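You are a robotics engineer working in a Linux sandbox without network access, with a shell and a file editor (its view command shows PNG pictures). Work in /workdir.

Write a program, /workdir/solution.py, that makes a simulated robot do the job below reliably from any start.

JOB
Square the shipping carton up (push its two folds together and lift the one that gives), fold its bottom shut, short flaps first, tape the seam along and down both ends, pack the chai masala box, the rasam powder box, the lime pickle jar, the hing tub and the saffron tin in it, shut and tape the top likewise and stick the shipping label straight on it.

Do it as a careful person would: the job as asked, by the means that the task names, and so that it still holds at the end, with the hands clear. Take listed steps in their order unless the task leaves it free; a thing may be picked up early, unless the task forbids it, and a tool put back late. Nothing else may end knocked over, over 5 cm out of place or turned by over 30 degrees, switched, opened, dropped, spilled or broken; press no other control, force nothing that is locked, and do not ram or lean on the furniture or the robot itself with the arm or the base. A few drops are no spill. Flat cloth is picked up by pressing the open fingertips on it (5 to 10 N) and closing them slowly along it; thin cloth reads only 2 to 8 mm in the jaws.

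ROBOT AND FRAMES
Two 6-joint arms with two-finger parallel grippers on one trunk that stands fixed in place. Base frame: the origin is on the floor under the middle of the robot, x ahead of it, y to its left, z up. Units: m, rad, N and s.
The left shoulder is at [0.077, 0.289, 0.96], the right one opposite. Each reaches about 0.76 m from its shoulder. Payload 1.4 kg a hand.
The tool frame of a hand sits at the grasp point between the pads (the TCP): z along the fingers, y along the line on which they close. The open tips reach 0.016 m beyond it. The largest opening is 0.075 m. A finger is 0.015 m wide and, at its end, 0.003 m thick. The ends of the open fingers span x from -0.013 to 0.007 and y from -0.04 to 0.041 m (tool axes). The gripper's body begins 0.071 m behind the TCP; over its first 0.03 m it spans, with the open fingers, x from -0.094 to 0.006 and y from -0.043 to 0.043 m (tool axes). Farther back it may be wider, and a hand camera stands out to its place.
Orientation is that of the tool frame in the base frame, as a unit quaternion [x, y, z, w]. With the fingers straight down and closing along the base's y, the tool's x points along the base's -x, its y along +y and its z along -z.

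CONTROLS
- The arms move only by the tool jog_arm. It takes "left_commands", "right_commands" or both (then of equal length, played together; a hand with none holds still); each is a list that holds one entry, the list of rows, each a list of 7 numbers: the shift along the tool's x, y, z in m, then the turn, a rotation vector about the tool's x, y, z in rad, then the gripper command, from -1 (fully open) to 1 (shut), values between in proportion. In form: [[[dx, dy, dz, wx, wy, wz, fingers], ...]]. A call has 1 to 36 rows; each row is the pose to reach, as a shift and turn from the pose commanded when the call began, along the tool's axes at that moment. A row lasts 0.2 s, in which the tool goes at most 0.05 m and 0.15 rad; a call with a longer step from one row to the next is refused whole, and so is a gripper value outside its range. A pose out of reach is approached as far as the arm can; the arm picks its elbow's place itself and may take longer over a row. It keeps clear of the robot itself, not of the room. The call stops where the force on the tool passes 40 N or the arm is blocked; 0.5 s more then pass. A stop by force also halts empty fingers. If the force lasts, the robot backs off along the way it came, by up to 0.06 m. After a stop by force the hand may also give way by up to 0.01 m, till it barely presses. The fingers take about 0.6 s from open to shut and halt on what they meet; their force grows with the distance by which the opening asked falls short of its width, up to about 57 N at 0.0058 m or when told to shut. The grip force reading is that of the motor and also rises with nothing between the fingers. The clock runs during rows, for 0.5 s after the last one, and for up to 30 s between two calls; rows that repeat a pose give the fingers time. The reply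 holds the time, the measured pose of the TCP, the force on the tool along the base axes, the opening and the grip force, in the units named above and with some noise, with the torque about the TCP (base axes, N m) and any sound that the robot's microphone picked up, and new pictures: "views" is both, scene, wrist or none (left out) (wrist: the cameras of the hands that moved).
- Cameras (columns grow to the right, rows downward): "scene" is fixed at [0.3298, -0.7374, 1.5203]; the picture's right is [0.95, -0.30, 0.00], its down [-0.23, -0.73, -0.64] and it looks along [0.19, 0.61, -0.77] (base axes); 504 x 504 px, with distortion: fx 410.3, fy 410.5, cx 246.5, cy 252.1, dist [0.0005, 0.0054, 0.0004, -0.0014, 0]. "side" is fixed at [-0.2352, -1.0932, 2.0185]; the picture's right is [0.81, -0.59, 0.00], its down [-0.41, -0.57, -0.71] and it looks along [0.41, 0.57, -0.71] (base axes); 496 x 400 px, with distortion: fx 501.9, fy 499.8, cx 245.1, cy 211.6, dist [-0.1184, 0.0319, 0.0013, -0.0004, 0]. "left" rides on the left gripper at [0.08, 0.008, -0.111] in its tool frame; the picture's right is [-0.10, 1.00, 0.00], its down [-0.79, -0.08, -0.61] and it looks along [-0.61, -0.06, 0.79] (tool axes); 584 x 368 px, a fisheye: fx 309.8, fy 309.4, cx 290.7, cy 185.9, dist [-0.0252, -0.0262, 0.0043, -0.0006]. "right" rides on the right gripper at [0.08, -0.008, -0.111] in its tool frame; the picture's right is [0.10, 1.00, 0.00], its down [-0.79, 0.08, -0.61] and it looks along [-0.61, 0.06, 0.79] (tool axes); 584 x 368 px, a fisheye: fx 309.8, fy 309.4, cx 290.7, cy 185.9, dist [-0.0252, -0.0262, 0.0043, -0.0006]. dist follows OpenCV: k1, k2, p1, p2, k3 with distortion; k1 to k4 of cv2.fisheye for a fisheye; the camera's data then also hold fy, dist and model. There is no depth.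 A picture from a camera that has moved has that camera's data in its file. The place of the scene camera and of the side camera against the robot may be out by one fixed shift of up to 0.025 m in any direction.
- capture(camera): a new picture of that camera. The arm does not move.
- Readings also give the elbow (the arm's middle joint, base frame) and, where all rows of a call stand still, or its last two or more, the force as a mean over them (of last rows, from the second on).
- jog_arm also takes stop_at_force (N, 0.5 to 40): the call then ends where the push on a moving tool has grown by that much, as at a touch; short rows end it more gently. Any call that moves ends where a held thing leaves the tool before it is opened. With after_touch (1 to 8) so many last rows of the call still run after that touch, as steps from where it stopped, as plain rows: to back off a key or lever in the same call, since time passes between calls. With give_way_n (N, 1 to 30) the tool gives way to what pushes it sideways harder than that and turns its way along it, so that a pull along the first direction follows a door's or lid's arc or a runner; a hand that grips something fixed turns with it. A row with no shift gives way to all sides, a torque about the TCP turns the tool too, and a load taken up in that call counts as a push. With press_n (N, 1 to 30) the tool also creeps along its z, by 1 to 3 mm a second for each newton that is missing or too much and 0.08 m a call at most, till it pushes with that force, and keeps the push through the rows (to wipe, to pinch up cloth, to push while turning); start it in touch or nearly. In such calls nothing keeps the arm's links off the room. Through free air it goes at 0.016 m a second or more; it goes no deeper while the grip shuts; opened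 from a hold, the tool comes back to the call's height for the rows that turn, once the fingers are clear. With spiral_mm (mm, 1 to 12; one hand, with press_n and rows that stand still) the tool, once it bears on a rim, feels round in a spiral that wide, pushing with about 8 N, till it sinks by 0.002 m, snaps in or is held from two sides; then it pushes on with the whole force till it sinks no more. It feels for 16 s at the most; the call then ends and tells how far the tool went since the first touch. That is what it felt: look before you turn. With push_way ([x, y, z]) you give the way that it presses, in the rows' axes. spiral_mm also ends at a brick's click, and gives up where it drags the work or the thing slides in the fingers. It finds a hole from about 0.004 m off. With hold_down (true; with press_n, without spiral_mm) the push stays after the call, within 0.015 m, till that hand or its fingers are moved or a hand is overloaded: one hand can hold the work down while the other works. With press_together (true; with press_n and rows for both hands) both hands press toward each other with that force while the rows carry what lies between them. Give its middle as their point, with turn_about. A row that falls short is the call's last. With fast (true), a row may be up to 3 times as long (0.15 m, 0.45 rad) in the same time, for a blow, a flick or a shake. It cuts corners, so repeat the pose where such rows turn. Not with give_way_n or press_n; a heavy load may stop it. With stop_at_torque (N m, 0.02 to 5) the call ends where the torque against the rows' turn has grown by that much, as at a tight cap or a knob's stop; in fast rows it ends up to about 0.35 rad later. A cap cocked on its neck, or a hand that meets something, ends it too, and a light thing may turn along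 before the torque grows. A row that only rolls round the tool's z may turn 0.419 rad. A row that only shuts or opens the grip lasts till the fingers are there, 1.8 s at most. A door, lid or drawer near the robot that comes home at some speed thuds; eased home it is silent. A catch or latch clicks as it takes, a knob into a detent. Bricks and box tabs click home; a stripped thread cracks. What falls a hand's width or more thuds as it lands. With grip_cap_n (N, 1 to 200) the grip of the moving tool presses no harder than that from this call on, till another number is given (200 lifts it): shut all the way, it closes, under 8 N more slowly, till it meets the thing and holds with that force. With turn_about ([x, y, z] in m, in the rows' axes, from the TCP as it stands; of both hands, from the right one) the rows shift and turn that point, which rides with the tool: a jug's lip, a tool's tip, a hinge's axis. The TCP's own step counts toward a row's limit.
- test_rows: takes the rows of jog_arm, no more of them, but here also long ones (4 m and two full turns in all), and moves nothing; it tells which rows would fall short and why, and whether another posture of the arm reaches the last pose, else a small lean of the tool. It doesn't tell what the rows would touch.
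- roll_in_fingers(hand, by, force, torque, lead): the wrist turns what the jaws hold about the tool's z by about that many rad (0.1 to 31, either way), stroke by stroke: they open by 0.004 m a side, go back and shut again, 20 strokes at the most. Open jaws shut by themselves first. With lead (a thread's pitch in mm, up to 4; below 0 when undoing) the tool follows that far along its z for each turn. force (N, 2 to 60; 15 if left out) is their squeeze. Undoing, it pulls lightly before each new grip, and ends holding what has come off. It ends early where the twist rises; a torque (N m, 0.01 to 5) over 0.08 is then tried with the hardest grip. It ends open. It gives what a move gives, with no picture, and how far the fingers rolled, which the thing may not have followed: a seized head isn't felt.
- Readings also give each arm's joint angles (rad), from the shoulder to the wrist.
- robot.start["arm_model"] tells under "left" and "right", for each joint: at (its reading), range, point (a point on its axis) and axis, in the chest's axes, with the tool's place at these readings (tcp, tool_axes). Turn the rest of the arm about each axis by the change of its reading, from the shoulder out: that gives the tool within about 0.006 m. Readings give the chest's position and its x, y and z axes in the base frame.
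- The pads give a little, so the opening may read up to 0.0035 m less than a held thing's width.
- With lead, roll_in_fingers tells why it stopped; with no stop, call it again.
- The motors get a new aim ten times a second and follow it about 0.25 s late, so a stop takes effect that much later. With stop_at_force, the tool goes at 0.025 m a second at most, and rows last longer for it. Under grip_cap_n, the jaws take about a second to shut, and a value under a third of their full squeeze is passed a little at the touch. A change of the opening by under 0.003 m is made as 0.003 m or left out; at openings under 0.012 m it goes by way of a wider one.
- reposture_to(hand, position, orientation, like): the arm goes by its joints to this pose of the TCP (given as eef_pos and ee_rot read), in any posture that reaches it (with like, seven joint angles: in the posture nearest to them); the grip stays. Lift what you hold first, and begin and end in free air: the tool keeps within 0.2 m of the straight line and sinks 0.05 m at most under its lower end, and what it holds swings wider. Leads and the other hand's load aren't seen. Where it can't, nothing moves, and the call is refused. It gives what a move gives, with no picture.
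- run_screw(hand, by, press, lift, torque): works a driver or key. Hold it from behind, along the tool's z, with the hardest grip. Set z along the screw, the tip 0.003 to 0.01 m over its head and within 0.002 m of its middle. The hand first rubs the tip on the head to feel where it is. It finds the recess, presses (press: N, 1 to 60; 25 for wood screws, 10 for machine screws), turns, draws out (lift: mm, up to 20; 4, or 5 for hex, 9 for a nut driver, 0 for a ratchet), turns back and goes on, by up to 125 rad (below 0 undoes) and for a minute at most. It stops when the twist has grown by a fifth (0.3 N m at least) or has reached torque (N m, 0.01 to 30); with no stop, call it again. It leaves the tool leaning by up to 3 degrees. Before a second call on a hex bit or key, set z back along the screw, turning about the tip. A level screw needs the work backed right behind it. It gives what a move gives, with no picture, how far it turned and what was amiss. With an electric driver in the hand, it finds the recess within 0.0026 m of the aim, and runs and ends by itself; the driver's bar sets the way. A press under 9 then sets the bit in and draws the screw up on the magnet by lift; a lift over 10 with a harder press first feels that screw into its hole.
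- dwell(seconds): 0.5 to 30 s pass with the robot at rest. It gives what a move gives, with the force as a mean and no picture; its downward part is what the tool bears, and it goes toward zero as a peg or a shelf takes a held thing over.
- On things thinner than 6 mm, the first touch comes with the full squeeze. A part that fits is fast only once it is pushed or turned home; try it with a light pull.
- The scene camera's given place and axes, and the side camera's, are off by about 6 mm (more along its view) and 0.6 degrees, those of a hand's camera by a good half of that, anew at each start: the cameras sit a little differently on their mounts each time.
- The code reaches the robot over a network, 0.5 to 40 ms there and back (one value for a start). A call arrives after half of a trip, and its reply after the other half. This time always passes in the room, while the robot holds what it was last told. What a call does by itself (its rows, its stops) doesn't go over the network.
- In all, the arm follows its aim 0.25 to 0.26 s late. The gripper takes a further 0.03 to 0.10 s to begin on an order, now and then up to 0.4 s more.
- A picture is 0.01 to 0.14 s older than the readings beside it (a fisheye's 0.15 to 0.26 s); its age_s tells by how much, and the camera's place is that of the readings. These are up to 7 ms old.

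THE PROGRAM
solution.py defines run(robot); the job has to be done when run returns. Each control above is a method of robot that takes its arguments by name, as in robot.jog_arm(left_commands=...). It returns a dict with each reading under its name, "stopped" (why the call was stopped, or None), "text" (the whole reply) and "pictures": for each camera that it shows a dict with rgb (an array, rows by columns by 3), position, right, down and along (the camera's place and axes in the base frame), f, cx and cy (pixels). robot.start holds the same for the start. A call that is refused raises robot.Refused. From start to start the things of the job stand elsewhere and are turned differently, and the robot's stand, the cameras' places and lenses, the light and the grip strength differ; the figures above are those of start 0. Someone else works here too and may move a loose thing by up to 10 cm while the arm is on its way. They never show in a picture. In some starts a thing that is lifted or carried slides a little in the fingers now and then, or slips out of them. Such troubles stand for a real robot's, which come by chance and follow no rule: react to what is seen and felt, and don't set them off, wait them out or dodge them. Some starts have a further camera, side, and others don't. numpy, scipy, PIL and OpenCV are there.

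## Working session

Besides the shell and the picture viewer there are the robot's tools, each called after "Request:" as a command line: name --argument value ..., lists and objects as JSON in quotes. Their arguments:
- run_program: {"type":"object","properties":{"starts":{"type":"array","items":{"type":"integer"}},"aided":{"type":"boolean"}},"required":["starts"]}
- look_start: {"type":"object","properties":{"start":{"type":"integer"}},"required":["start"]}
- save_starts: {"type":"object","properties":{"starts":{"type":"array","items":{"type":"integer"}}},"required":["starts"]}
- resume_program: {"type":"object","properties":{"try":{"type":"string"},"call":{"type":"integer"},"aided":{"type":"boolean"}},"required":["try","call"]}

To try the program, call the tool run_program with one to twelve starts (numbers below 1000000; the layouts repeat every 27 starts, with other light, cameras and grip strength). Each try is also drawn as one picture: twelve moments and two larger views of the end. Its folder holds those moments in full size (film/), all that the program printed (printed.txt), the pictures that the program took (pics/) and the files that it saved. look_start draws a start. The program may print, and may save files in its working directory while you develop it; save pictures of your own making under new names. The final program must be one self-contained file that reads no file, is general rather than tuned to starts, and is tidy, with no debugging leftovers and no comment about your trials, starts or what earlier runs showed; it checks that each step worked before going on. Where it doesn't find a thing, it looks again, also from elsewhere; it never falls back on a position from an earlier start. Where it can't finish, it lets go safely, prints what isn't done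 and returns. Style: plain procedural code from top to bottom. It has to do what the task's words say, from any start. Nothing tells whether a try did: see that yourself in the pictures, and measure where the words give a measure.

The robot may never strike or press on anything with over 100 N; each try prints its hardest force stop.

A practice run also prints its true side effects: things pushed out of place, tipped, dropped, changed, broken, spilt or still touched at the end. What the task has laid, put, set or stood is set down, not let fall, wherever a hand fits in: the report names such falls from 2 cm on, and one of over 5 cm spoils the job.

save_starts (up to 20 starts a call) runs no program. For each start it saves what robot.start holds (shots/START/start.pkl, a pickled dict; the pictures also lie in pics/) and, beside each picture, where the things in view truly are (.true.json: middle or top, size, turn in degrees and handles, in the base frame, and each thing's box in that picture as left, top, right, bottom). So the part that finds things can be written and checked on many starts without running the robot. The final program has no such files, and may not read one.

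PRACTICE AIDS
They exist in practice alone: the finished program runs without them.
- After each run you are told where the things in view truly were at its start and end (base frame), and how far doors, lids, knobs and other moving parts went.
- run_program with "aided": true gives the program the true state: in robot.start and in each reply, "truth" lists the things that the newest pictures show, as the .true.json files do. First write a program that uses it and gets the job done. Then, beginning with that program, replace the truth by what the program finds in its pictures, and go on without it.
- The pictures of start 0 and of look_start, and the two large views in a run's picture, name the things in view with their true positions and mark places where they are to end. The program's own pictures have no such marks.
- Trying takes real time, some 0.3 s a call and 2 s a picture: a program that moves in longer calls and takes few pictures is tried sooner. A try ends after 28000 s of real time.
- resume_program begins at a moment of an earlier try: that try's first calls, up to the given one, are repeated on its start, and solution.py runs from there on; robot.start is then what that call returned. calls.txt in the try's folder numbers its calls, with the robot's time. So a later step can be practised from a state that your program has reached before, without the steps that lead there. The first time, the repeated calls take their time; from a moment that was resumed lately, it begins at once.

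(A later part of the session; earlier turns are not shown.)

```bash
cd /workdir && rm -f src/joints.log; cat tools/build.py; cat src/head.txt; cat src/geo.py src/motion.py src/space.py
```

```text
#!/usr/bin/env python
"""build.py final | build.py 'devrun args'  -> solution.py ; always writes tools/built.py (dev, importable)"""
import sys,re
ORDER='geo motion space vision calib things carton scene handling erect fold seal pack job'.split()
def join(dev):
    imports,body=[],[]
    for m in ORDER+['harness']*dev:
        out=[]
        for l in open(f'/workdir/src/{m}.py').read().split('\n'):
            if re.match(r'from (%s) import \*'%'|'.join(ORDER),l): continue
            if re.match(r'(import|from) \S+',l): imports.append(l); continue
            if l.rstrip().endswith('# dev') and not dev: continue
            out.append(l)
        body.append('\n'.join(out).strip('\n'))
    std=sorted({l for l in imports if re.match(r'(import|from) (math|re|types|itertools|pickle)',l)},key=lambda l:(l[0]=='f',l)); rest=sorted(set(imports)-set(std),key=lambda l:(l[0]=='f',l))
    head=open('/workdir/src/head.txt').read()
    return re.sub(r'\n{4,}','\n\n\n',head+'\n'.join(std)+'\n\n'+'\n'.join(rest)+'\n\n'+'\n\n\n'.join(body)+'\n')
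open('/workdir/tools/built.py','w').write(join(True))
if len(sys.argv)>1:
    open('/workdir/solution.py','w').write(join(False) if sys.argv[1]=='final' else join(True)+(open(sys.argv[2]).read() if len(sys.argv)>2 else '')+f'\ndef run(robot):\n    devrun(robot,{sys.argv[1]})\n')
"""Sets up, packs, tapes and labels a shipping carton."""
import math
import numpy as np
import cv2
from scipy.spatial.transform import Rotation as Rot

np.set_printoptions(precision=4, suppress=True, linewidth=160)  # dev
X, Y, Z = np.eye(3)
deg = math.radians


def V(*a):
    return np.array(a, float)


def unit(v):
    v = np.asarray(v, float)
    return v / np.linalg.norm(v)


def turned(v):
    return cv2.Rodrigues(np.asarray(v, float))[0]


def rot(axis, angle):
    return turned(unit(axis) * angle)


def rotvec(R):
    return Rot.from_matrix(R).as_rotvec()


def frame(z, y=None, x=None):
    z = unit(z)
    if y is None:
        y = np.cross(z, x)
    y = unit(y - z * (z @ y))
    return np.column_stack([np.cross(y, z), y, z])


DOWN = frame(-Z, Y)
LIM = np.array([[-2.583, 3.019], [-1.535, 2.059], [0.035, 3.054], [-1.535, 1.535], [0.035, 3.106], [-2.059, 2.059]])


def ik(hand, p, R):
    s = 1.0 if hand == 'right' else -1.0
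    w = p + R @ V(-0.044, 0, -0.1663) - V(0.06, -0.3 * s, 0.96)
    a = math.atan2(w[1], w[0])
    L = rot(Z, -a) @ R
    yaw = math.asin(max(-1, min(1, L[1, 2])))
    pitch = math.atan2(-L[2, 2], L[0, 2])
    if pitch < -math.pi / 2:
        pitch += 2 * math.pi
    M = (rot(Y, pitch) @ rot(Z, yaw)).T @ L
    roll = math.atan2(M[2, 1], M[1, 1])
    r = math.hypot(w[0], w[1]) - 0.02 - 0.074 * math.cos(pitch)
    h = w[2] + 0.074 * math.sin(pitch)
    l1, l2, d = 0.264, 0.25224, math.hypot(r, h)
    c = (d * d - l1 * l1 - l2 * l2) / (2 * l1 * l2)
    e = math.acos(max(-1, min(1, c)))
    q2 = math.atan2(r, h) - math.atan2(l2 * math.sin(e), l1 + l2 * math.cos(e))
    q3 = e + 0.24017
    q4 = pitch - q2 - (q3 - math.pi / 2)
    q = V(s * a, q2, q3, q4, math.pi / 2 - s * yaw, s * roll)
    margin = min((q - LIM[:, 0]).min(), (LIM[:, 1] - q).min(), e if c < 1 else (l1 + l2 - d) * 10)
    return q, margin


def fk(hand, q, jac=False):
    s = 1.0 if hand == 'right' else -1.0
    p, R = V(0.06, -0.3 * s, 0.96), np.eye(3)
    pts, axes = [], []
    for off, ax, a in ((V(0, 0, 0), s * Z, q[0]), (V(0.02, 0, 0), Y, q[1]), (V(0, 0, 0.264), Y, q[2] - math.pi / 2),
                       (V(0.245, 0, 0.06), Y, q[3]), (V(0.074, 0, 0), -s * Z, q[4] - math.pi / 2), (V(0, 0, 0), s * X, q[5])):
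        p = p + R @ off
        pts.append(p)
        axes.append(R @ ax)
        R = R @ rot(ax, a)
    p, R = p + R @ V(0.1663, 0, -0.044), R @ np.column_stack([-Z, Y, X])
    if jac:
        return p, R, np.hstack([np.cross(axes, p - np.array(pts)), axes]).T, pts
    return p, R




def cam_of(pic):
    """Camera record: place, axes (columns right, down, along) and lens."""
    A = np.column_stack([pic['right'], pic['down'], pic['along']]).astype(float)
    u, _, vt = np.linalg.svd(A)
    return dict(p=np.array(pic['position'], float), R=u @ vt, f=V(pic['f'], pic.get('fy', pic['f'])), c=V(pic['cx'], pic['cy']),
                k=np.array(pic.get('dist', [0] * 5), float), fish=pic.get('model') == 'fisheye', rgb=pic.get('rgb'))


def project(cam, P):
    Q = (np.asarray(P, float) - cam['p']) @ cam['R']
    k = cam['k']
    if cam['fish']:
        r = np.hypot(Q[..., 0], Q[..., 1]) + 1e-12
        t = np.arctan2(r, Q[..., 2])
        u = np.minimum(t, 1.45) ** 2
        xy = Q[..., :2] * (t * (1 + u * (k[0] + u * (k[1] + u * (k[2] + u * k[3])))) / r)[..., None]
    else:
        w = np.maximum(Q[..., 2], 1e-3)
        x, y = Q[..., 0] / w, Q[..., 1] / w
        u = np.minimum(x * x + y * y, 1.5)
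        g = 1 + u * (k[0] + u * (k[1] + u * k[4]))
        xy = np.stack([x * g + 2 * k[2] * x * y + k[3] * (u + 2 * x * x), y * g + k[2] * (u + 2 * y * y) + 2 * k[3] * x * y], -1)
    return xy * cam['f'] + cam['c']
from geo import *
import re
from types import SimpleNamespace

HANDS = ('left', 'right')
SIDE = {'left': 1.0, 'right': -1.0}
SLACK = V(0.0063, 0.004, 0.009, 0.014, 0.015, 0.017)
SLACK_BY_LOAD = V(0, 0.019, 0.006, 0.009, 0.018, 0)
STIFF = V(80, 80, 80, 10, 10, 10)
BACKLASH = V(0.003, 0.0015, 0.0005, 0.0015, 0.003, 0.004)
# One arm's unknowns: joint offsets (6), sag (4), shift and turn of its root (6), shift and turn of its camera (6).
ARM_MEAN = np.r_[np.zeros(6), 0.008, 0.0, 0.012, 0.012, np.zeros(12)]
ARM_SPREAD = np.r_[0.012, 0.015, 0.02, 0.04, 0.04, 0.03, 0.008, 0.015, 0.01, 0.01, [0.008] * 3, [0.01] * 3, [0.003] * 3, [0.007] * 3]


G = SimpleNamespace()


class Trouble(Exception):
    """A step that could not be done."""


class Slipped(Trouble):
    """What a hand carried has left it."""


def log(*a):  # dev
    G.__dict__.get('say', print)(*a)  # dev


def begin(robot):
    G.robot, G.r, G.heard, G.adrift, G.refusals = robot, robot.start, '', set(HANDS), 0
    G.cmd, G.q, G.way, G.bias, G.grip, G.arm, G.load, G.mount, G.push, G.point, G.held, G.empty = ({} for _ in range(12))
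    G.fixed, G.cast, G.level, G.blocks, G.at = ({} for _ in range(5))
    G.box, G.carried, G.home, G.needed = SimpleNamespace(flaps={}), None, None, np.zeros((0, 4))
    for h in HANDS:
        G.arm[h], G.load[h], G.grip[h], G.way[h] = ARM_MEAN.copy(), None, -1.0, np.zeros(6)
        G.point[h], G.held[h] = Z * 0.016, np.zeros((0, 4))
        cam, (p, R) = cam_of(G.r['pictures'][h]), read_pose(h)
        G.mount[h] = (R.T @ (cam['p'] - p), R.T @ cam['R'])
        resync(h)


def read_pose(h):
    return np.array(G.r[h + '_eef_pos'], float), Rot.from_quat(G.r[h + '_ee_rot']).as_matrix()


def weight(h, q):
    """Rough torques of the arm's own weight on its joints."""
    p, R, J, _ = fk(h, q, True)
    F = -Z * 11.8
    t = J.T @ np.r_[F, np.cross(R @ V(-0.04, 0, -0.12), F)]
    upper, fore = 0.264 * math.sin(q[1]), 0.176 * math.sin(q[1] + q[2] - 0.24)
    return V(0, (t[1] + 19.1 * upper + 12.8 * fore) / 8, (t[2] + 12.8 * fore) / 4, t[3], t[4], 0)


def unseen(h, q, way, arm):
    """What the joints truly stand beyond their readings: offsets, sag and backlash."""
    return arm[:6] + np.r_[0, arm[6:10], 0] * weight(h, q) - BACKLASH * way


def root(h):
    return V(0.06, 0.3 if h == 'left' else -0.3, 0.96)


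def place_of(h, q, arm=None):
    arm = G.arm[h] if arm is None else arm
    p, R = fk(h, q)
    B = turned(arm[13:16])
    return root(h) + B @ (p - root(h)) + arm[10:13], B @ R


def solve(h, p, R):
    B = turned(G.arm[h][13:16])
    return ik(h, root(h) + B.T @ (p - G.arm[h][10:13] - root(h)), B.T @ R)


def reach(h, p, R):
    """Joints for a pose; where the elbow or the wrist would be at its end, the hand leans outward about its working point."""
    point, axis = p + R @ G.point[h], rot(Z, deg(heading(h, p))) @ Y
    for tilt in range(21):
        B = rot(axis, -deg(tilt)) @ R
        q = solve(h, point - B @ G.point[h], B)[0]
        if q[2] > 0.5 and q[3] < LIM[3, 1] - 0.1:
            break
    G.eased = tilt  # dev
    if tilt > 8 and 'say' in vars(G) and time.time() - vars(G).get('told', 0) > 0.5: G.told = time.time(); log('   !! eased', h, tilt, p.round(3))  # dev
    return q


def joints(h):
    q = ik(h, *read_pose(h))[0]
    return q + unseen(h, q, G.way[h], G.arm[h])


def pose(h):
    return place_of(h, joints(h))


def aim(h):
    return place_of(h, G.q[h])


def resync(h):
    G.cmd[h], G.q[h], G.way[h], G.bias[h], G.push[h] = read_pose(h), joints(h), np.zeros(6), np.zeros(6), np.zeros(3)


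def unload(h):
    G.load[h], G.point[h], G.held[h] = None, Z * 0.016, np.zeros((0, 4))


def anchor(h):
    """Rows count from the robot's commanded pose; this makes it the one on record. Where that is refused, it is done later."""
    p, R = G.cmd[h]
    try:
        G.r = G.robot.reposture_to(hand=h, position=p.tolist(), orientation=Rot.from_matrix(R).as_quat().tolist(), like=G.r[h + '_joint angles'])
        G.adrift.discard(h)
    except G.robot.Refused:
        G.adrift.add(h)


def eye(h, p, R, arm=None):
    """Place and axes of a hand's camera when the tool stands at p, R."""
    arm = G.arm[h] if arm is None else arm
    return p + R @ (G.mount[h][0] + arm[16:19]), R @ turned(arm[19:22]) @ G.mount[h][1]


def view(name):
    """The newest picture of a camera, with its calibrated place."""
    cam = cam_of(G.r['pictures'][name])
    if name in HANDS:
        cam['p'], cam['R'] = eye(name, *pose(name))
        cam['q'], cam['way'] = ik(name, *read_pose(name))[0], G.way[name]
    elif name in G.fixed:
        cam['p'], cam['R'] = G.fixed[name]
    cam['name'] = name
    return cam


def lead(h, q, way, push):
    """How far the joints' aims must lead to overcome friction, to bear the load and to push with the fingertips."""
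    p, R, J, _ = fk(h, q, True)
    wrench = np.r_[push, np.cross(R @ G.point[h], push)]
    if G.load[h]:
        F = Z * G.load[h][0] * 9.81
        wrench += np.r_[F, np.cross(R @ G.load[h][1], F)]
    torque, own = J.T @ wrench, weight(h, q)
    borne = np.abs(own - torque / V(1, 8, 4, 1, 1, 1))
    return torque / STIFF + (SLACK + SLACK_BY_LOAD * borne) * way - V(0, 0.001, 0.001, 0.002, 0, 0) - V(0, 0.003, 0, 0, 0.01, 0) * own


def lasting(h, p, R, push):
    """A push, lessened where it needs so long a lead that the robot would in time take the arm for blocked."""
    J = fk(h, reach(h, p, R), True)[2]
    give = J.T @ np.r_[push, np.cross(R @ G.point[h], push)] / STIFF
    return push * 0.115 / max(0.115, np.linalg.norm(J[:3] @ give))


def between(a, b, t):
    return a[0] + (b[0] - a[0]) * t, a[1] @ turned(rotvec(a[1].T @ b[1]) * t)


def span(a, b, step, turn):
    return max(1, math.ceil(np.linalg.norm(b[0] - a[0]) / step - 1e-6), math.ceil(np.linalg.norm(rotvec(a[1].T @ b[1])) / turn - 1e-6))


def go(ways, step=0.035, turn=0.12, **kw):
    """ways: {hand: [(p, R[, grip[, push]]), ...]}; the hands pass their way points together."""
    last = {h: (*aim(h), G.grip[h], G.push[h]) for h in ways}
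    track = {h: [] for h in ways}
    for i in range(max(len(w) for w in ways.values())):
        nxt = {}
        for h, w in ways.items():
            e = w[min(i, len(w) - 1)]
            nxt[h] = (*e, *last[h][len(e):])
        n = max(span(last[h], nxt[h], step, turn) for h in ways)
        for h in ways:
            for k in range(1, n + 1):
                q = reach(h, *between(last[h], nxt[h], k / n))
                track[h].append((q, nxt[h][2], last[h][3] + (nxt[h][3] - last[h][3]) * k / n))
        last = nxt
    return drive(track, **kw)


def ask(call, **args):
    """Makes a call that moves nothing, and again where the controller breaks it off."""
    for _ in range(3):
        try:
            G.r = {**G.r, **call(**args)}
            return
        except G.robot.Refused:
            pass
    raise Trouble('the robot does not answer')


def halted(moving):
    """After a stop both hands' commands are their readings; a hand that was holding something down pushes again."""
    holding = {h: [(G.q[h], G.grip[h], G.push[h])] * 2 for h in HANDS if h not in moving and G.push[h].any()}
    for h in HANDS:
        resync(h)
        G.adrift.add(h)
    if holding:
        drive(holding, 0)


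def drive(track, again=2, **kw):
    """Plays tracks of (joints, grip[, push]), with the aims led by the joints' friction and the sag under load.

    Where the controller breaks a call off, or a hard touch stops the robot, the rest of the track is played again."""
    track = {h: [(*e, G.push[h])[:3] for e in entries] for h, entries in track.items()}
    for h in G.adrift & set(track):
        anchor(h)
    steps, index, prev = [], [], dict(G.cmd)
    way, q0 = dict(G.way), dict(G.q)
    for i in range(len(next(iter(track.values())))):
        now = {}
        for h in track:
            q, g, F = track[h][i]
            way[h] = np.clip(way[h] + (q - q0[h]) / 0.004, -1, 1)
            G.bias[h] = G.bias[h] * np.exp(-np.abs(q - q0[h]) / 0.12 - np.abs(q - q0[h]).max() / 0.5)
            q0[h] = q
            qc = q - unseen(h, q, way[h], G.arm[h]) + G.bias[h] + lead(h, q, way[h], F)
            qc = np.clip(qc, LIM[:, 0] + V(0.01, 0.01, 0.26, 0.01, 0.03, 0.01), LIM[:, 1] - V(0.01, 0.01, 0.01, 0.01, 0.03, 0.01))
            now[h] = (fk(h, qc), g, q, way[h], F)
        n = max(span(prev[h], now[h][0], 0.048, 0.145) for h in track)
        steps += [{h: (between(prev[h], now[h][0], k / n), *now[h][1:]) for h in track} for k in range(1, n + 1)]
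        index += [i] * n
        prev = {h: now[h][0] for h in track}
    for i in range(0, len(steps), 36):
        part, args = steps[i:i + 36], {}
        for h in track:
            p0, R0 = G.cmd[h]
            args[h + '_commands'] = [[[*map(float, R0.T @ (s[h][0][0] - p0)), *map(float, rotvec(R0.T @ s[h][0][1])), float(s[h][1])] for s in part]]
        try:
            G.r = G.robot.jog_arm(**args, **kw)
        except G.robot.Refused as refusal:
            log('   !! refused', refusal)  # dev
            G.refusals += 1
            if G.refusals > 8:
                raise Trouble(str(refusal))
            ask(G.robot.dwell, seconds=0.5)
            halted(track)
            row = min(range(len(part)), key=lambda k: max(np.abs(part[k][h][2] - G.q[h]).max() for h in track))
            return drive({h: track[h][index[i + row]:] for h in track}, again, **kw)
        G.heard += G.r['text']
        ended = re.search(r'(?:stopped in|out of reach[^:]*:) row (\d+)', G.r['text'])
        row = min(len(part), int(ended[1])) - 1 if ended else len(part) - 1
        for h in track:
            G.cmd[h], G.grip[h], G.q[h], G.way[h], G.push[h] = part[row][h]
        if G.r['stopped']:
            why = G.r['text']
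            halted(track)
            for h in re.findall(r'(left|right) hand\): the held thing left', why):
                if G.load[h]:
                    unload(h)
                    raise Slipped(f'something slipped out of the {h} hand')
            return again > 0 and 'passed its limit' in why and drive({h: track[h][index[i + row]:] + track[h][-1:] for h in track}, again - 1, **kw)
        if ended:
            for h in re.findall(r'(left|right) hand out of reach', G.r['text']):
                resync(h)
                G.adrift.add(h)
            return False
    return True


def together(steps, **kw):
    """Both hands go through steps of {hand: way point}."""
    return go({h: [s[h] for s in steps] for h in HANDS}, **kw)


def settle(*hands, tries=2, tol=0.002):
    """Nudges the joints until the readings agree with the aims."""
    for _ in range(tries):
        track = {}
        for h in hands:
            e = G.q[h] - joints(h)
            a, b = aim(h), pose(h)
            if np.linalg.norm(a[0] - b[0]) < tol and np.abs(e).max() < 0.012:
                continue
            big = np.abs(e) > V(0.0015, 0.0015, 0.002, 0.003, 0.004, 0.008)
            same = big & (np.sign(e) == np.sign(G.way[h]))
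            G.bias[h] = np.clip(G.bias[h] + np.where(same, e, 0.5 * e * big), -0.05, 0.05)
            G.way[h] = np.where(big & ~same, np.sign(e), G.way[h])
            track[h] = [(G.q[h], G.grip[h])] * 2
        if not track:
            break
        drive(track)


def fingers(h, g, **kw):
    return drive({h: [(G.q[h], g)] * 2}, **kw)


def fingertip(h):
    p, R = pose(h)
    return p + R @ G.point[h]


def lag(h):
    return pose(h)[0] - aim(h)[0]


def lean(heading, tilt, roll=0.0):
    """Tool axes: fingers tilted from straight down toward a heading, then rolled (degrees)."""
    return rot(Z, deg(heading)) @ rot(Y, -deg(tilt)) @ DOWN @ rot(Z, deg(roll))


def heading(h, p):
    return math.degrees(math.atan2(p[1] - (0.3 if h == 'left' else -0.3), p[0] - 0.06))


def tip(p, R, *g):
    return (np.asarray(p, float) - R[:, 2] * 0.016, R, *g)


def swing(goals, grip=None, rate=0.11, hold=0, **kw):
    """Goes by the joints to {hand: (p, R)}."""
    end = {h: reach(h, *g[:2]) for h, g in goals.items()}
    n = 1 + int(max(np.abs(end[h] - G.q[h]).max() for h in end) / rate)
    return drive({h: [(G.q[h] + (end[h] - G.q[h]) * min(1, i / n), G.grip[h] if grip is None else grip) for i in range(1, n + hold + 1)] for h in end}, **kw)
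from motion import *

TABLE = 0.74
# Balls (x, y, z, radius in the tool's frame) that make up a finger, and the rest of the hand.
FINGER = np.array([(.003, .001, .012, .004), (-.009, .001, .012, .004), (.002, .003, -.008, .005), (-.018, .003, -.008, .005),
                   (0, .007, -.032, .008), (-.017, .007, -.032, .008), (-.034, .007, -.032, .008),
                   (-.004, .011, -.058, .011), (-.028, .011, -.058, .011), (-.052, .011, -.058, .011), (-.08, .011, -.07, .012)])
PALM = np.array([(x, y, -.09, .02) for x in (-.014, -.044, -.074) for y in (-.026, 0, .026)] +
                [(-.044, 0, -.125, .034), (-.044, 0, -.166, .04), (.087, 0, -.12, .019)] + [(x, 0, -.119, .007) for x in (0, .012, .024, .036, .048, .06)])


def hand_balls(width):
    finger = FINGER + V(0, width / 2, 0, 0)
    return np.vstack([finger, finger * V(1, -1, 1, 1), PALM])


def balls(h, q, width=None):
    """Centres and radii of balls that cover an arm and what it holds; the first 22 are the fingers, the last 7 the arm."""
    p, R, J, at = fk(h, q, True)
    hand = np.vstack([hand_balls(0.0375 * (1 - G.grip[h]) if width is None else width), G.held[h]])
    up = J[3:, 4] * (1 if h == 'left' else -1)
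    arm = [(*(at[4] + up * .05), .035), (*at[3], .042), (*at[2], .052)]
    arm += [(*(at[2] + (at[3] - at[2]) * t), .042) for t in (.2, .4, .6, .8)]
    arm = np.array(arm)
    P = np.vstack([p + hand[:, :3] @ R.T, arm[:, :3]])
    return root(h) + (P - root(h)) @ turned(G.arm[h][13:16]).T + G.arm[h][10:13], np.r_[hand[:, 3], arm[:, 3]]


def whole(h, q, width=None):
    """The same with the upper arm and the arm's foot, as the other arm meets it."""
    P, r = balls(h, q, width)
    at = fk(h, q, True)[3]
    more = [at[1] + (at[2] - at[1]) * t for t in (0, .25, .5, .75)] + [root(h) - Z * .05]
    return np.vstack([P, more]), np.r_[r, [.055] * 5]


def block(centre, yaw, size):
    return np.asarray(centre, float), rot(Z, yaw), np.asarray(size, float) / 2


def gaps(P, r, blocks):
    """Each ball's distance from the nearest block."""
    best = np.full(len(P), 1.0)
    for c, A, half in blocks:
        d = np.abs((P - c) @ A) - half
        best = np.minimum(best, np.linalg.norm(np.maximum(d, 0), axis=1) + np.minimum(d.max(1), 0))
    return best - r


def other(h):
    return HANDS[1 - HANDS.index(h)]


def room(h, q, skip=(), width=None, mate=None):
    """An arm's distance from the things that are known, and from the other arm's balls."""
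    P, r = balls(h, q, width)
    gap = gaps(P, r, [b for name, b in G.blocks.items() if name not in skip]).min()
    if mate is not None:
        gap = min(gap, (np.linalg.norm(P[:, None] - mate[0], axis=2) - r[:, None] - mate[1]).min())
    return gap


def merit(h, poses, touch=(), skip=(), width=None):
    """Above zero if some poses are all in reach and clear, up to 0.025 with ease.

    The fingers and what they hold may touch some things; others are skipped."""
    solved, rest = [solve(h, *e[:2]) for e in poses], np.r_[22:22 + len(PALM), -7:0]
    ease = min(0.025, (min(m for q, m in solved) - 0.06) * 0.08)
    for q, _ in solved if ease > 0 else ():
        P, r = balls(h, q, width)
        gap = gaps(P, r, [b for name, b in G.blocks.items() if name not in skip and name not in touch])
        ease = min(ease, gap.min(), gaps(P[rest], r[rest], [G.blocks[name] for name in touch if name in G.blocks]).min())
    return ease


def strides(way, pace):
    out = []
    for a, b in zip(way, way[1:]):
        n = 1 + int(np.abs(b - a).max() / pace)
        out += [a + (b - a) * i / n for i in range(1, n + 1)]
    return out


def route(h, goal, width, mate):
    """Joint way points to a goal that keep clear of everything; the roomiest that was found."""
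    start = G.q[h]
    ends = [(q, room(h, q, (), width, mate)) for q in (start, goal)]

    def lack(way, worst):
        most = 0.0
        steps = strides(way, 0.07)
        for q in steps[1::3] + steps[::3] + steps[2::3]:
            need = min(0.03, *(gap - 0.003 + 0.04 * np.abs(q - e).max() for e, gap in ends))
            most = max(most, need - room(h, q, (), width, mate))
            if most >= worst:
                break
        return most

    best = (lack([start, goal], 9), [start, goal])
    rng = np.random.default_rng(0)
    for i in range(250):
        if best[0] <= 0:
            break
        spread, vias = 0.03 + i * 0.001, []
        for t in ((0.5,), (0.0, 1.0), (0.2, 0.8))[i % 3]:
            p, R = place_of(h, start + (goal - start) * t)
            d = rng.normal(0, spread, 3) * V(0.6, 0.6, 0.7)
            p = p + V(d[0], d[1], abs(d[2]) + spread / 2) - R[:, 2] * spread * rng.random()
            vias += [q for q, m in (solve(h, p, between((p, R), (p, lean(heading(h, p), 45)), k)[1]) for k in (0, 0.15, 0.3, 0.6)) if m > 0.3][:1]
        way = [start, *vias, goal]
        best = min(best, (lack(way, best[0]), way), key=lambda e: e[0])
    if best[0] > 0: log('   !! route', h, round(best[0], 3), [round(e[1], 3) for e in ends])  # dev
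    return best[1]


def travel(goals, grip=None, pace=0.11, hold=1, **kw):
    """Takes the hands by their joints to {hand: (p, R)}, round what is in the way."""
    end = {h: reach(h, *g[:2]) for h, g in goals.items()}
    grips = {h: G.grip[h] if grip is None else grip for h in end}
    width = {h: 0.0375 * (1 - min(grips[h], G.grip[h])) for h in end}
    if len(end) == 2:
        ways = {h: strides(route(h, end[h], width[h], None), pace) for h in end}
        n = max(map(len, ways.values()))
        ways = {h: [w[min(i, len(w) - 1)] for i in range(n + hold)] for h, w in ways.items()}
        apart = [room('left', a, G.blocks, width['left'], whole('right', b, width['right'])) for a, b in zip(ways['left'], ways['right'])]
        if min(apart) > min(0.04, apart[0] - 0.005, apart[-1] - 0.005):
            return drive({h: [(q, grips[h]) for q in ways[h]] for h in end}, 0, **kw)
    for h in sorted(end, key=lambda h: -room(h, end[h], G.blocks, width[h], whole(other(h), G.q[other(h)]))):
        way = strides(route(h, end[h], width[h], whole(other(h), G.q[other(h)])), pace)
        if not drive({h: [(q, grips[h]) for q in way + way[-1:] * hold]}, 0, **kw):
            return False
    return True
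```

```bash
cd /workdir && cat src/vision.py src/calib.py
```

```text
from space import *
from scipy.ndimage import map_coordinates
from scipy.optimize import least_squares

LONG, WIDE, FLAP, CARD = 0.24, 0.17, 0.085, 0.004


def snap(name):
    """A new picture, with the balls of the white arm links (18) and of what the right hand holds, which hide things."""
    ask(G.robot.capture, camera=name)
    arms = {h: np.column_stack(whole(h, joints(h))) for h in HANDS}
    return dict(view(name), arms=np.vstack([arms['left'][-9:], arms['right'][-9:], arms['right'][-12 - len(G.held['right']):-12]]))


def unhidden(cam):
    """One where a picture is not covered by the arms, else zero."""
    mask = np.ones(cam['rgb'].shape[:2], np.float32)
    for ball in cam.get('arms', ()):
        ray = ball[:3] - cam['p']
        if ray @ cam['R'][:, 2] > ball[3] + 0.03:
            rim = drum(0, 0, ball[3] * 1.1, 0, 0) @ frame(ray, cam['R'][:, 1]).T
            cv2.fillConvexPoly(mask, cv2.convexHull(np.clip(project(cam, ball[:3] + rim), -3e3, 3e3).astype(np.int32)), 0)
    return mask


def cuboid(x0, x1, y0, y1, z0, z1):
    return np.array([(x, y, z) for x in (x0, x1) for y in (y0, y1) for z in (z0, z1)])


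def drum(x, y, r, z0, z1):
    return np.array([(x + r * math.cos(a), y + r * math.sin(a), z) for a in np.arange(16) * math.pi / 8 for z in (z0, z1)])


def placed(x, P):
    """Points of a thing that stands at x = (x, y, turn) on the table, or at x = (x, y, turn, height) above it."""
    return V(x[0], x[1], TABLE + sum(x[3:])) + np.asarray(P) @ rot(Z, x[2]).T


def learn_cast(cam):
    """The camera's colour cast, taken from the grey table top."""
    P = np.array([[x, y, TABLE] for x in np.arange(0.34, 0.8, 0.01) for y in np.arange(-0.7, 0.36, 0.01)])
    px = project(cam, P)
    im = cv2.GaussianBlur(cam['rgb'].astype(np.float32), (0, 0), 1.5)
    px = px[in_view(cam, px, 5)].astype(int)
    c = np.log(im[px[:, 1], px[:, 0]] + 4)
    d = np.stack([c[:, 0] - c[:, 1], c[:, 2] - c[:, 1]], 1)[(c[:, 1] > math.log(80)) & (c[:, 1] < math.log(195))]
    d = d[(d[:, 0] - d[:, 1] < 0.33) & (np.abs(d) < 0.25).all(1)]
    m = np.median(d, 0)
    m = np.median(d[np.abs(d - m).max(1) < 0.05], 0)
    G.cast[cam['name']] = np.exp(-V(m[0], 0, m[1])).astype(np.float32)


def in_view(cam, px, border):
    H, W = cam['rgb'].shape[:2]
    return (px[..., 0] > border) & (px[..., 0] < W - 1 - border) & (px[..., 1] > border) & (px[..., 1] < H - 1 - border)


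def brown(cam):
    """Adds white-balanced colour maps to a view; returns red minus blue, which is about zero on the table."""
    if 'brown' not in cam:
        im = cv2.GaussianBlur(cam['rgb'].astype(np.float32), (0, 0), 0.7) * G.cast[cam['name']]
        lg = np.log(im + 4)
        cam.update(im=im, brown=im[..., 0] - im[..., 2], rb=lg[..., 0] - lg[..., 2], rg=lg[..., 0] - lg[..., 1])
    return cam['brown']


def is_card(rb, rg):
    return (rb > 0.32) & (rb < 0.9) & (rg > 0.09) & (rg < 0.36) & (rg < 0.62 * rb)


def sample(img, px):
    return map_coordinates(img, [px[..., 1], px[..., 0]], order=1, mode='nearest')


def flat_edges(m=(0.136, 0.132, 0.003, 0.003)):
    """Outline of the flat carton's upper face: points, edge directions, outward directions (x to the top, y to the left fold)."""
    lo, sh, g1, g2 = m
    def z(y):
        return 0.0139 - max(0.0, y - 0.035) * 0.035
    segs = []
    for s in (-1, 1):
        segs += [((s * lo, -0.205 + g1), (s * lo, 0.035 - g1), s * X), ((s * sh, 0.035 + g2), (s * sh, 0.205 - g2), s * X),
                 ((s * 0.053, -0.205 + g1), (s * lo, -0.205 + g1), -Y), ((s * 0.05, 0.205 - g2), (s * sh, 0.205 - g2), Y)]
    segs += [((-0.049, -0.205), (0.049, -0.205), -Y), ((-0.045, 0.205), (0.045, 0.205), Y)]
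    P, D, N = [], [], []
    for (a, b, n), k in zip(segs, [14, 10, 6, 6] * 2 + [6, 6]):
        a, b = V(*a, z(a[1])), V(*b, z(b[1]))
        for t in (np.arange(k) + 0.5) / k:
            P.append(a + (b - a) * t)
            D.append(unit(b - a))
            N.append(n)
    return np.array(P), np.array(D), np.array(N)


def find_edges(cam, P, D, N, reach):
    """Searches across each projected edge for the step from card to something else."""
    f = brown(cam)
    px = project(cam, P)
    t = project(cam, P + D * 0.002) - px
    n = np.stack([t[:, 1], -t[:, 0]], 1) / (np.linalg.norm(t, axis=1, keepdims=True) + 1e-9)
    n *= np.sign(((project(cam, P + N * 0.002) - px) * n).sum(1) + 1e-12)[:, None]
    s = np.arange(-reach - 4, reach + 4.01, 0.5)
    Q = px[:, None] + n[:, None] * s[None, :, None]
    v = sample(f, Q)
    g = v[:, :-4] - v[:, 4:]
    k = np.arange(8, len(s) - 8)
    inner, outer = Q[:, k - 6], Q[:, k + 8]
    rb, rg = sample(cam['rb'], inner), sample(cam['rg'], inner)
    card = is_card(rb, rg)
    score = g[:, k - 2] * card * (1 - 0.4 * np.abs(s[k]) / (reach + 1))
    best = score.argmax(1)
    i, j = np.arange(len(P)), k[best] - 2
    a, b, c = g[i, j - 1], g[i, j], g[i, j + 1]
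    off = s[k[best]] + 0.25 * np.clip((a - c) / np.minimum(a - 2 * b + c, -1e-6), -2, 2)
    hit = px + n * off[:, None]
    inside = sample(f, hit - n * 3)
    far = sample(cam['im'][..., 1], hit + n * 7)
    ok = (score[i, best] > 0.2 * inside) & (inside > 18) & (far > 0.42 * sample(cam['im'][..., 1], hit - n * 3))
    ok &= in_view(cam, hit, 4) & (((P - cam['p']) @ cam['R'][:, 2]) > 0.02)
    return ok, hit, n


def ground(x0, x1, y0, y1, z, cell):
    xs, ys = np.arange(x0, x1, cell), np.arange(y0, y1, cell)
    return np.stack([*np.meshgrid(xs, ys, indexing='ij'), np.full((len(xs), len(ys)), z)], -1)


def find_flat(cams):
    """Place (x, y, turn) of the flat carton from whole pictures, or None."""
    P = ground(0.1, 0.95, -0.7, 0.3, TABLE + 0.012, 0.005)
    vote = np.zeros(P.shape[:2], np.float32)
    for cam in cams:
        brown(cam)
        px = project(cam, P)
        rb, rg, g = sample(cam['rb'], px), sample(cam['rg'], px), sample(cam['im'][..., 1], px)
        vote += in_view(cam, px, 2) * (g > 60) * (is_card(rb, rg) * 1.0 - (np.abs(rb) < 0.15) * (g < 200))
    k = np.arange(-56, 57) * 0.005
    a, b = np.meshgrid(k, k, indexing='ij')
    best = (0, None)
    for t in np.radians(np.arange(-90, 90, 2)):
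        u, v = np.abs(a * math.cos(t) + b * math.sin(t)), np.abs(b * math.cos(t) - a * math.sin(t))
        inner, outer = (u < 0.134) & (v < 0.204), (u < 0.164) & (v < 0.234)
        score = cv2.filter2D(vote, -1, (inner * 2.0 - outer).astype(np.float32) / outer.sum(), borderType=cv2.BORDER_CONSTANT)
        i = np.unravel_index(score.argmax(), score.shape)
        if score[i] > best[0]:
            best = (score[i], V(*P[i][:2], t))
    return best[1] if best[0] > 0.35 * len(cams) else None


def slot_side(cam):
    """Positive if a sighting of the flat carton has the dark slots between the flaps on the side where the model has them."""
    def dark(y):
        P = np.array([[[s * u, y + d, 0.012] for d in np.arange(-0.01, 0.0101, 0.001)] for s in (-1, 1) for u in np.linspace(0.062, 0.122, 7)])
        px = project(dict(cam, p=cam['seen'][0], R=cam['seen'][1]), P)
        g, ok = sample(cam['im'][..., 1], px), is_card(sample(cam['rb'], px), sample(cam['rg'], px)) & in_view(cam, px, 2)
        return ((1 - g.min(1) / np.median(g, 1)) * (ok[:, 0] & ok[:, -1])).sum()
    return dark(0.035) - dark(-0.035)


def nudged(cam, x):
    return dict(cam, p=cam['p'] + x[:3], R=turned(x[3:6]) @ cam['R'])


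def sight_flat(cam, flat, reaches=(36, 28, 18, 10, 5, 3)):
    """The camera's place in the flat carton's frame, with the root of its information matrix, or None."""
    brown(cam)
    P, D, N = flat_edges()
    A = rot(Z, flat[2])
    cam, x = dict(cam, p=A.T @ (cam['p'] - V(*flat[:2], TABLE)), R=A.T @ cam['R']), np.zeros(6)
    for reach in reaches:
        ok, hit, n = find_edges(nudged(cam, x), P, D, N, reach)
        if ok.sum() < 25:
            return None
        fit = least_squares(lambda x: np.r_[((project(nudged(cam, x), P[ok]) - hit[ok]) * n[ok]).sum(1), x * reach / V(.2, .2, .2, 1, 1, 1)],
                            x, loss='cauchy', f_scale=max(0.4, reach / 8), max_nfev=12)
        x = fit.x
    good = np.abs(fit.fun[:-6]) < 1.0
    if good.sum() < 40 or good.mean() < 0.75:
        return None
    cam = nudged(cam, x)
    keep = np.nonzero(ok)[0][good]
    J = np.stack([((project(nudged(cam, e * 1e-5), P[keep]) - project(cam, P[keep])) * n[keep]).sum(1) / 1e-5 for e in np.eye(6)], 1)
    cov = np.linalg.inv(J.T @ J + np.eye(6)) * 1.5 ** 2 + np.diag(V(.0008, .0008, .0008, .002, .002, .002) ** 2)
    return cam['p'], cam['R'], np.linalg.cholesky(np.linalg.inv(cov)).T


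def finger_tip(cams):
    """Picture place of the shut fingertips; only the gripper is dark in all of a hand's pictures."""
    g = np.percentile([c['rgb'][110:200, 250:335].astype(np.float32).mean(2) for c in cams], 70, axis=0)
    g = cv2.resize(g, None, fx=4, fy=4, interpolation=cv2.INTER_LINEAR)
    body = g < (np.median(g[300:, 140:200]) + np.median(g[:60])) / 2
    n, lab = cv2.connectedComponents(body.astype(np.uint8))
    body = lab == np.bincount(lab[-1][lab[-1] > 0]).argmax()
    top = int(np.argmax(body.sum(1) >= 16))
    return V(250 + (np.nonzero(body[top + 6:top + 18])[1].mean() + 0.5) / 4 - 0.5, 110 + top / 4 - 0.5)


def adjust(shots, tips, flat):
    """Fits both arms' unknowns and the carton's place to the hand cameras' sightings of the flat carton."""
    def misfit(x):
        A, c = rot(Z, x[46]), V(x[44], x[45], TABLE)
        out = []
        for i, h in enumerate(HANDS):
            arm = x[22 * i:22 * i + 22]
            sag_of = np.r_[0, arm[6:10], 0]
            for s in shots:
                if s['name'] == h and s['seen']:
                    p, R = eye(h, *place_of(h, s['q'] + arm[:6] + sag_of * s['weight'] - BACKLASH * s['way'], arm), arm)
                    out.append(s['seen'][2] @ np.r_[A.T @ (p - c) - s['seen'][0], cv2.Rodrigues(A.T @ R @ s['seen'][1].T)[0].ravel()])
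            p, R = eye(h, np.zeros(3), np.eye(3), arm)
            out.append((project(dict(tips[h][0], p=p, R=R), V(0.0055, 0, 0.016)) - tips[h][1]) / 1.0)
            out.append((arm - ARM_MEAN) / ARM_SPREAD)
            out.append((place_of(h, usual[h] + arm[:6] + sag_of * load[h], arm)[0] - fk(h, usual[h])[0]) / 0.005)
        return np.concatenate(out)
    usual = {h: ik(h, root(h) * V(1, 0.5, 0) + V(0.36, 0, 0.85), lean(0, 15))[0] for h in HANDS}
    load = {h: weight(h, usual[h]) for h in HANDS}
    for s in shots:
        s['weight'] = weight(s['name'], s['q'])
    fit = least_squares(misfit, np.r_[G.arm['left'], G.arm['right'], flat], loss='soft_l1', f_scale=2.0, x_scale=np.r_[ARM_SPREAD, ARM_SPREAD, .01, .01, .02], max_nfev=10)
    G.arm = {'left': fit.x[:22], 'right': fit.x[22:44]}
    for s in shots:
        s['p'], s['R'] = eye(s['name'], *place_of(s['name'], s['q'] + unseen(s['name'], s['q'], s['way'], G.arm[s['name']])))
    return fit.x[44:], math.sqrt((fit.fun ** 2).mean())
from vision import *

# Poses (place, heading, tilt, roll) from which the hands look at the flat carton to calibrate the arms.
SURVEY = {'left': [(0.55, 0.1, 0.91, -20, 20, 30), (0.28, 0.12, 0.92, -30, 0, 90), (0.33, 0.17, 0.91, -110, 50, -10),
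                   (0.55, 0.08, 0.99, -60, 70, 80), (0.42, 0.1, 0.94, -20, 70, 70), (0.47, 0.08, 0.92, -10, 60, 60),
                   (0.29, 0.03, 1.0, -90, 60, -70), (0.39, 0.16, 0.94, -100, 50, -110), (0.41, 0.08, 0.94, -110, 10, -120)],
          'right': [(0.33, -0.19, 0.91, -120, 10, -90), (0.46, -0.19, 1.06, 30, 50, 110), (0.31, -0.54, 0.91, 100, 10, 110),
                    (0.5, -0.44, 0.91, 60, 50, 10), (0.33, -0.35, 0.91, 70, 50, 10), (0.29, -0.4, 0.98, 40, 0, -40),
                    (0.58, -0.31, 1.07, -20, 30, -110), (0.41, -0.39, 0.91, 10, 60, -60), (0.39, -0.39, 0.92, -30, 40, -70)]}
ASIDE = {'left': (V(0.3, 0.2, 1.0), lean(-20, 25)), 'right': (V(0.2, -0.2, 1.0), lean(30, 15))}


def locate_flat():
    """The flat carton as the fixed camera sees it; where it does not, it looks again with the hands drawn back."""
    for _ in range(3):
        flat = find_flat([snap('scene')])
        if flat is not None:
            return flat
        swing(ASIDE)
    raise Trouble('the flat carton is not to be seen')


def place_fixed(name, flat):
    """Corrects a fixed camera's place by its view of the flat carton."""
    cam = snap(name)
    seen = sight_flat(cam, flat)
    if seen:
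        A, c = rot(Z, flat[2]), V(*flat[:2], TABLE)
        gap = np.r_[seen[0] - A.T @ (cam['p'] - c), rotvec(seen[1] @ cam['R'].T @ A)]
        W = seen[2].T @ seen[2]
        x = np.linalg.solve(W + np.diag(V(.015, .015, .015, .008, .008, .008) ** -2), W @ gap)
        log('   fixed', name, (A @ x[:3] * 1000).round(), np.degrees(x[3:]).round(1))  # dev
        if np.linalg.norm(x[:3]) < 0.055:
            G.fixed[name] = (cam['p'] + A @ x[:3], turned(A @ x[3:]) @ cam['R'])


def calibrate():
    """Calibrates arms and cameras on the flat carton; returns the carton's place."""
    for name in G.r['pictures']:
        learn_cast(view(name))
    G.watchers = [name for name in G.r['pictures'] if name not in HANDS]
    flat = locate_flat()
    for _ in range(3):
        shots, before = [], flat
        for i in range(len(SURVEY['left'])):
            swing({h: (V(*SURVEY[h][i][:3]), lean(*SURVEY[h][i][3:])) for h in HANDS}, grip=1.0, hold=2, views='wrist')
            shots += [view(h) for h in HANDS]
        G.empty = {h: G.r[h + '_grasp_force'] for h in HANDS}
        swing(ASIDE)
        flat = locate_flat()
        log('   flat again', before, flat)  # dev
        if np.linalg.norm((flat - before)[:2]) < 0.018 and abs(math.cos(flat[2] - before[2])) > 0.995:
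            break
    for _ in range(2):
        for s in shots:
            s['seen'] = sight_flat(s, flat)
        log('   slots', sum(slot_side(s) for s in shots if s['seen']))  # dev
        if sum(slot_side(s) for s in shots if s['seen']) > 0:
            break
        flat[2] += math.pi
    own = {h: [s for s in shots if s['name'] == h] for h in HANDS}
    flat, rms = adjust(shots, {h: (own[h][0], finger_tip(own[h])) for h in HANDS}, flat)
    log('calibrated', flat, rms, [sum(s['seen'] is not None for s in own[h]) for h in HANDS], G.empty)  # dev
    G.spy.framed(flat)  # dev
    for h in HANDS:
        G.q[h] = joints(h)
    for name in G.watchers:
        place_fixed(name, flat)
    return flat
```

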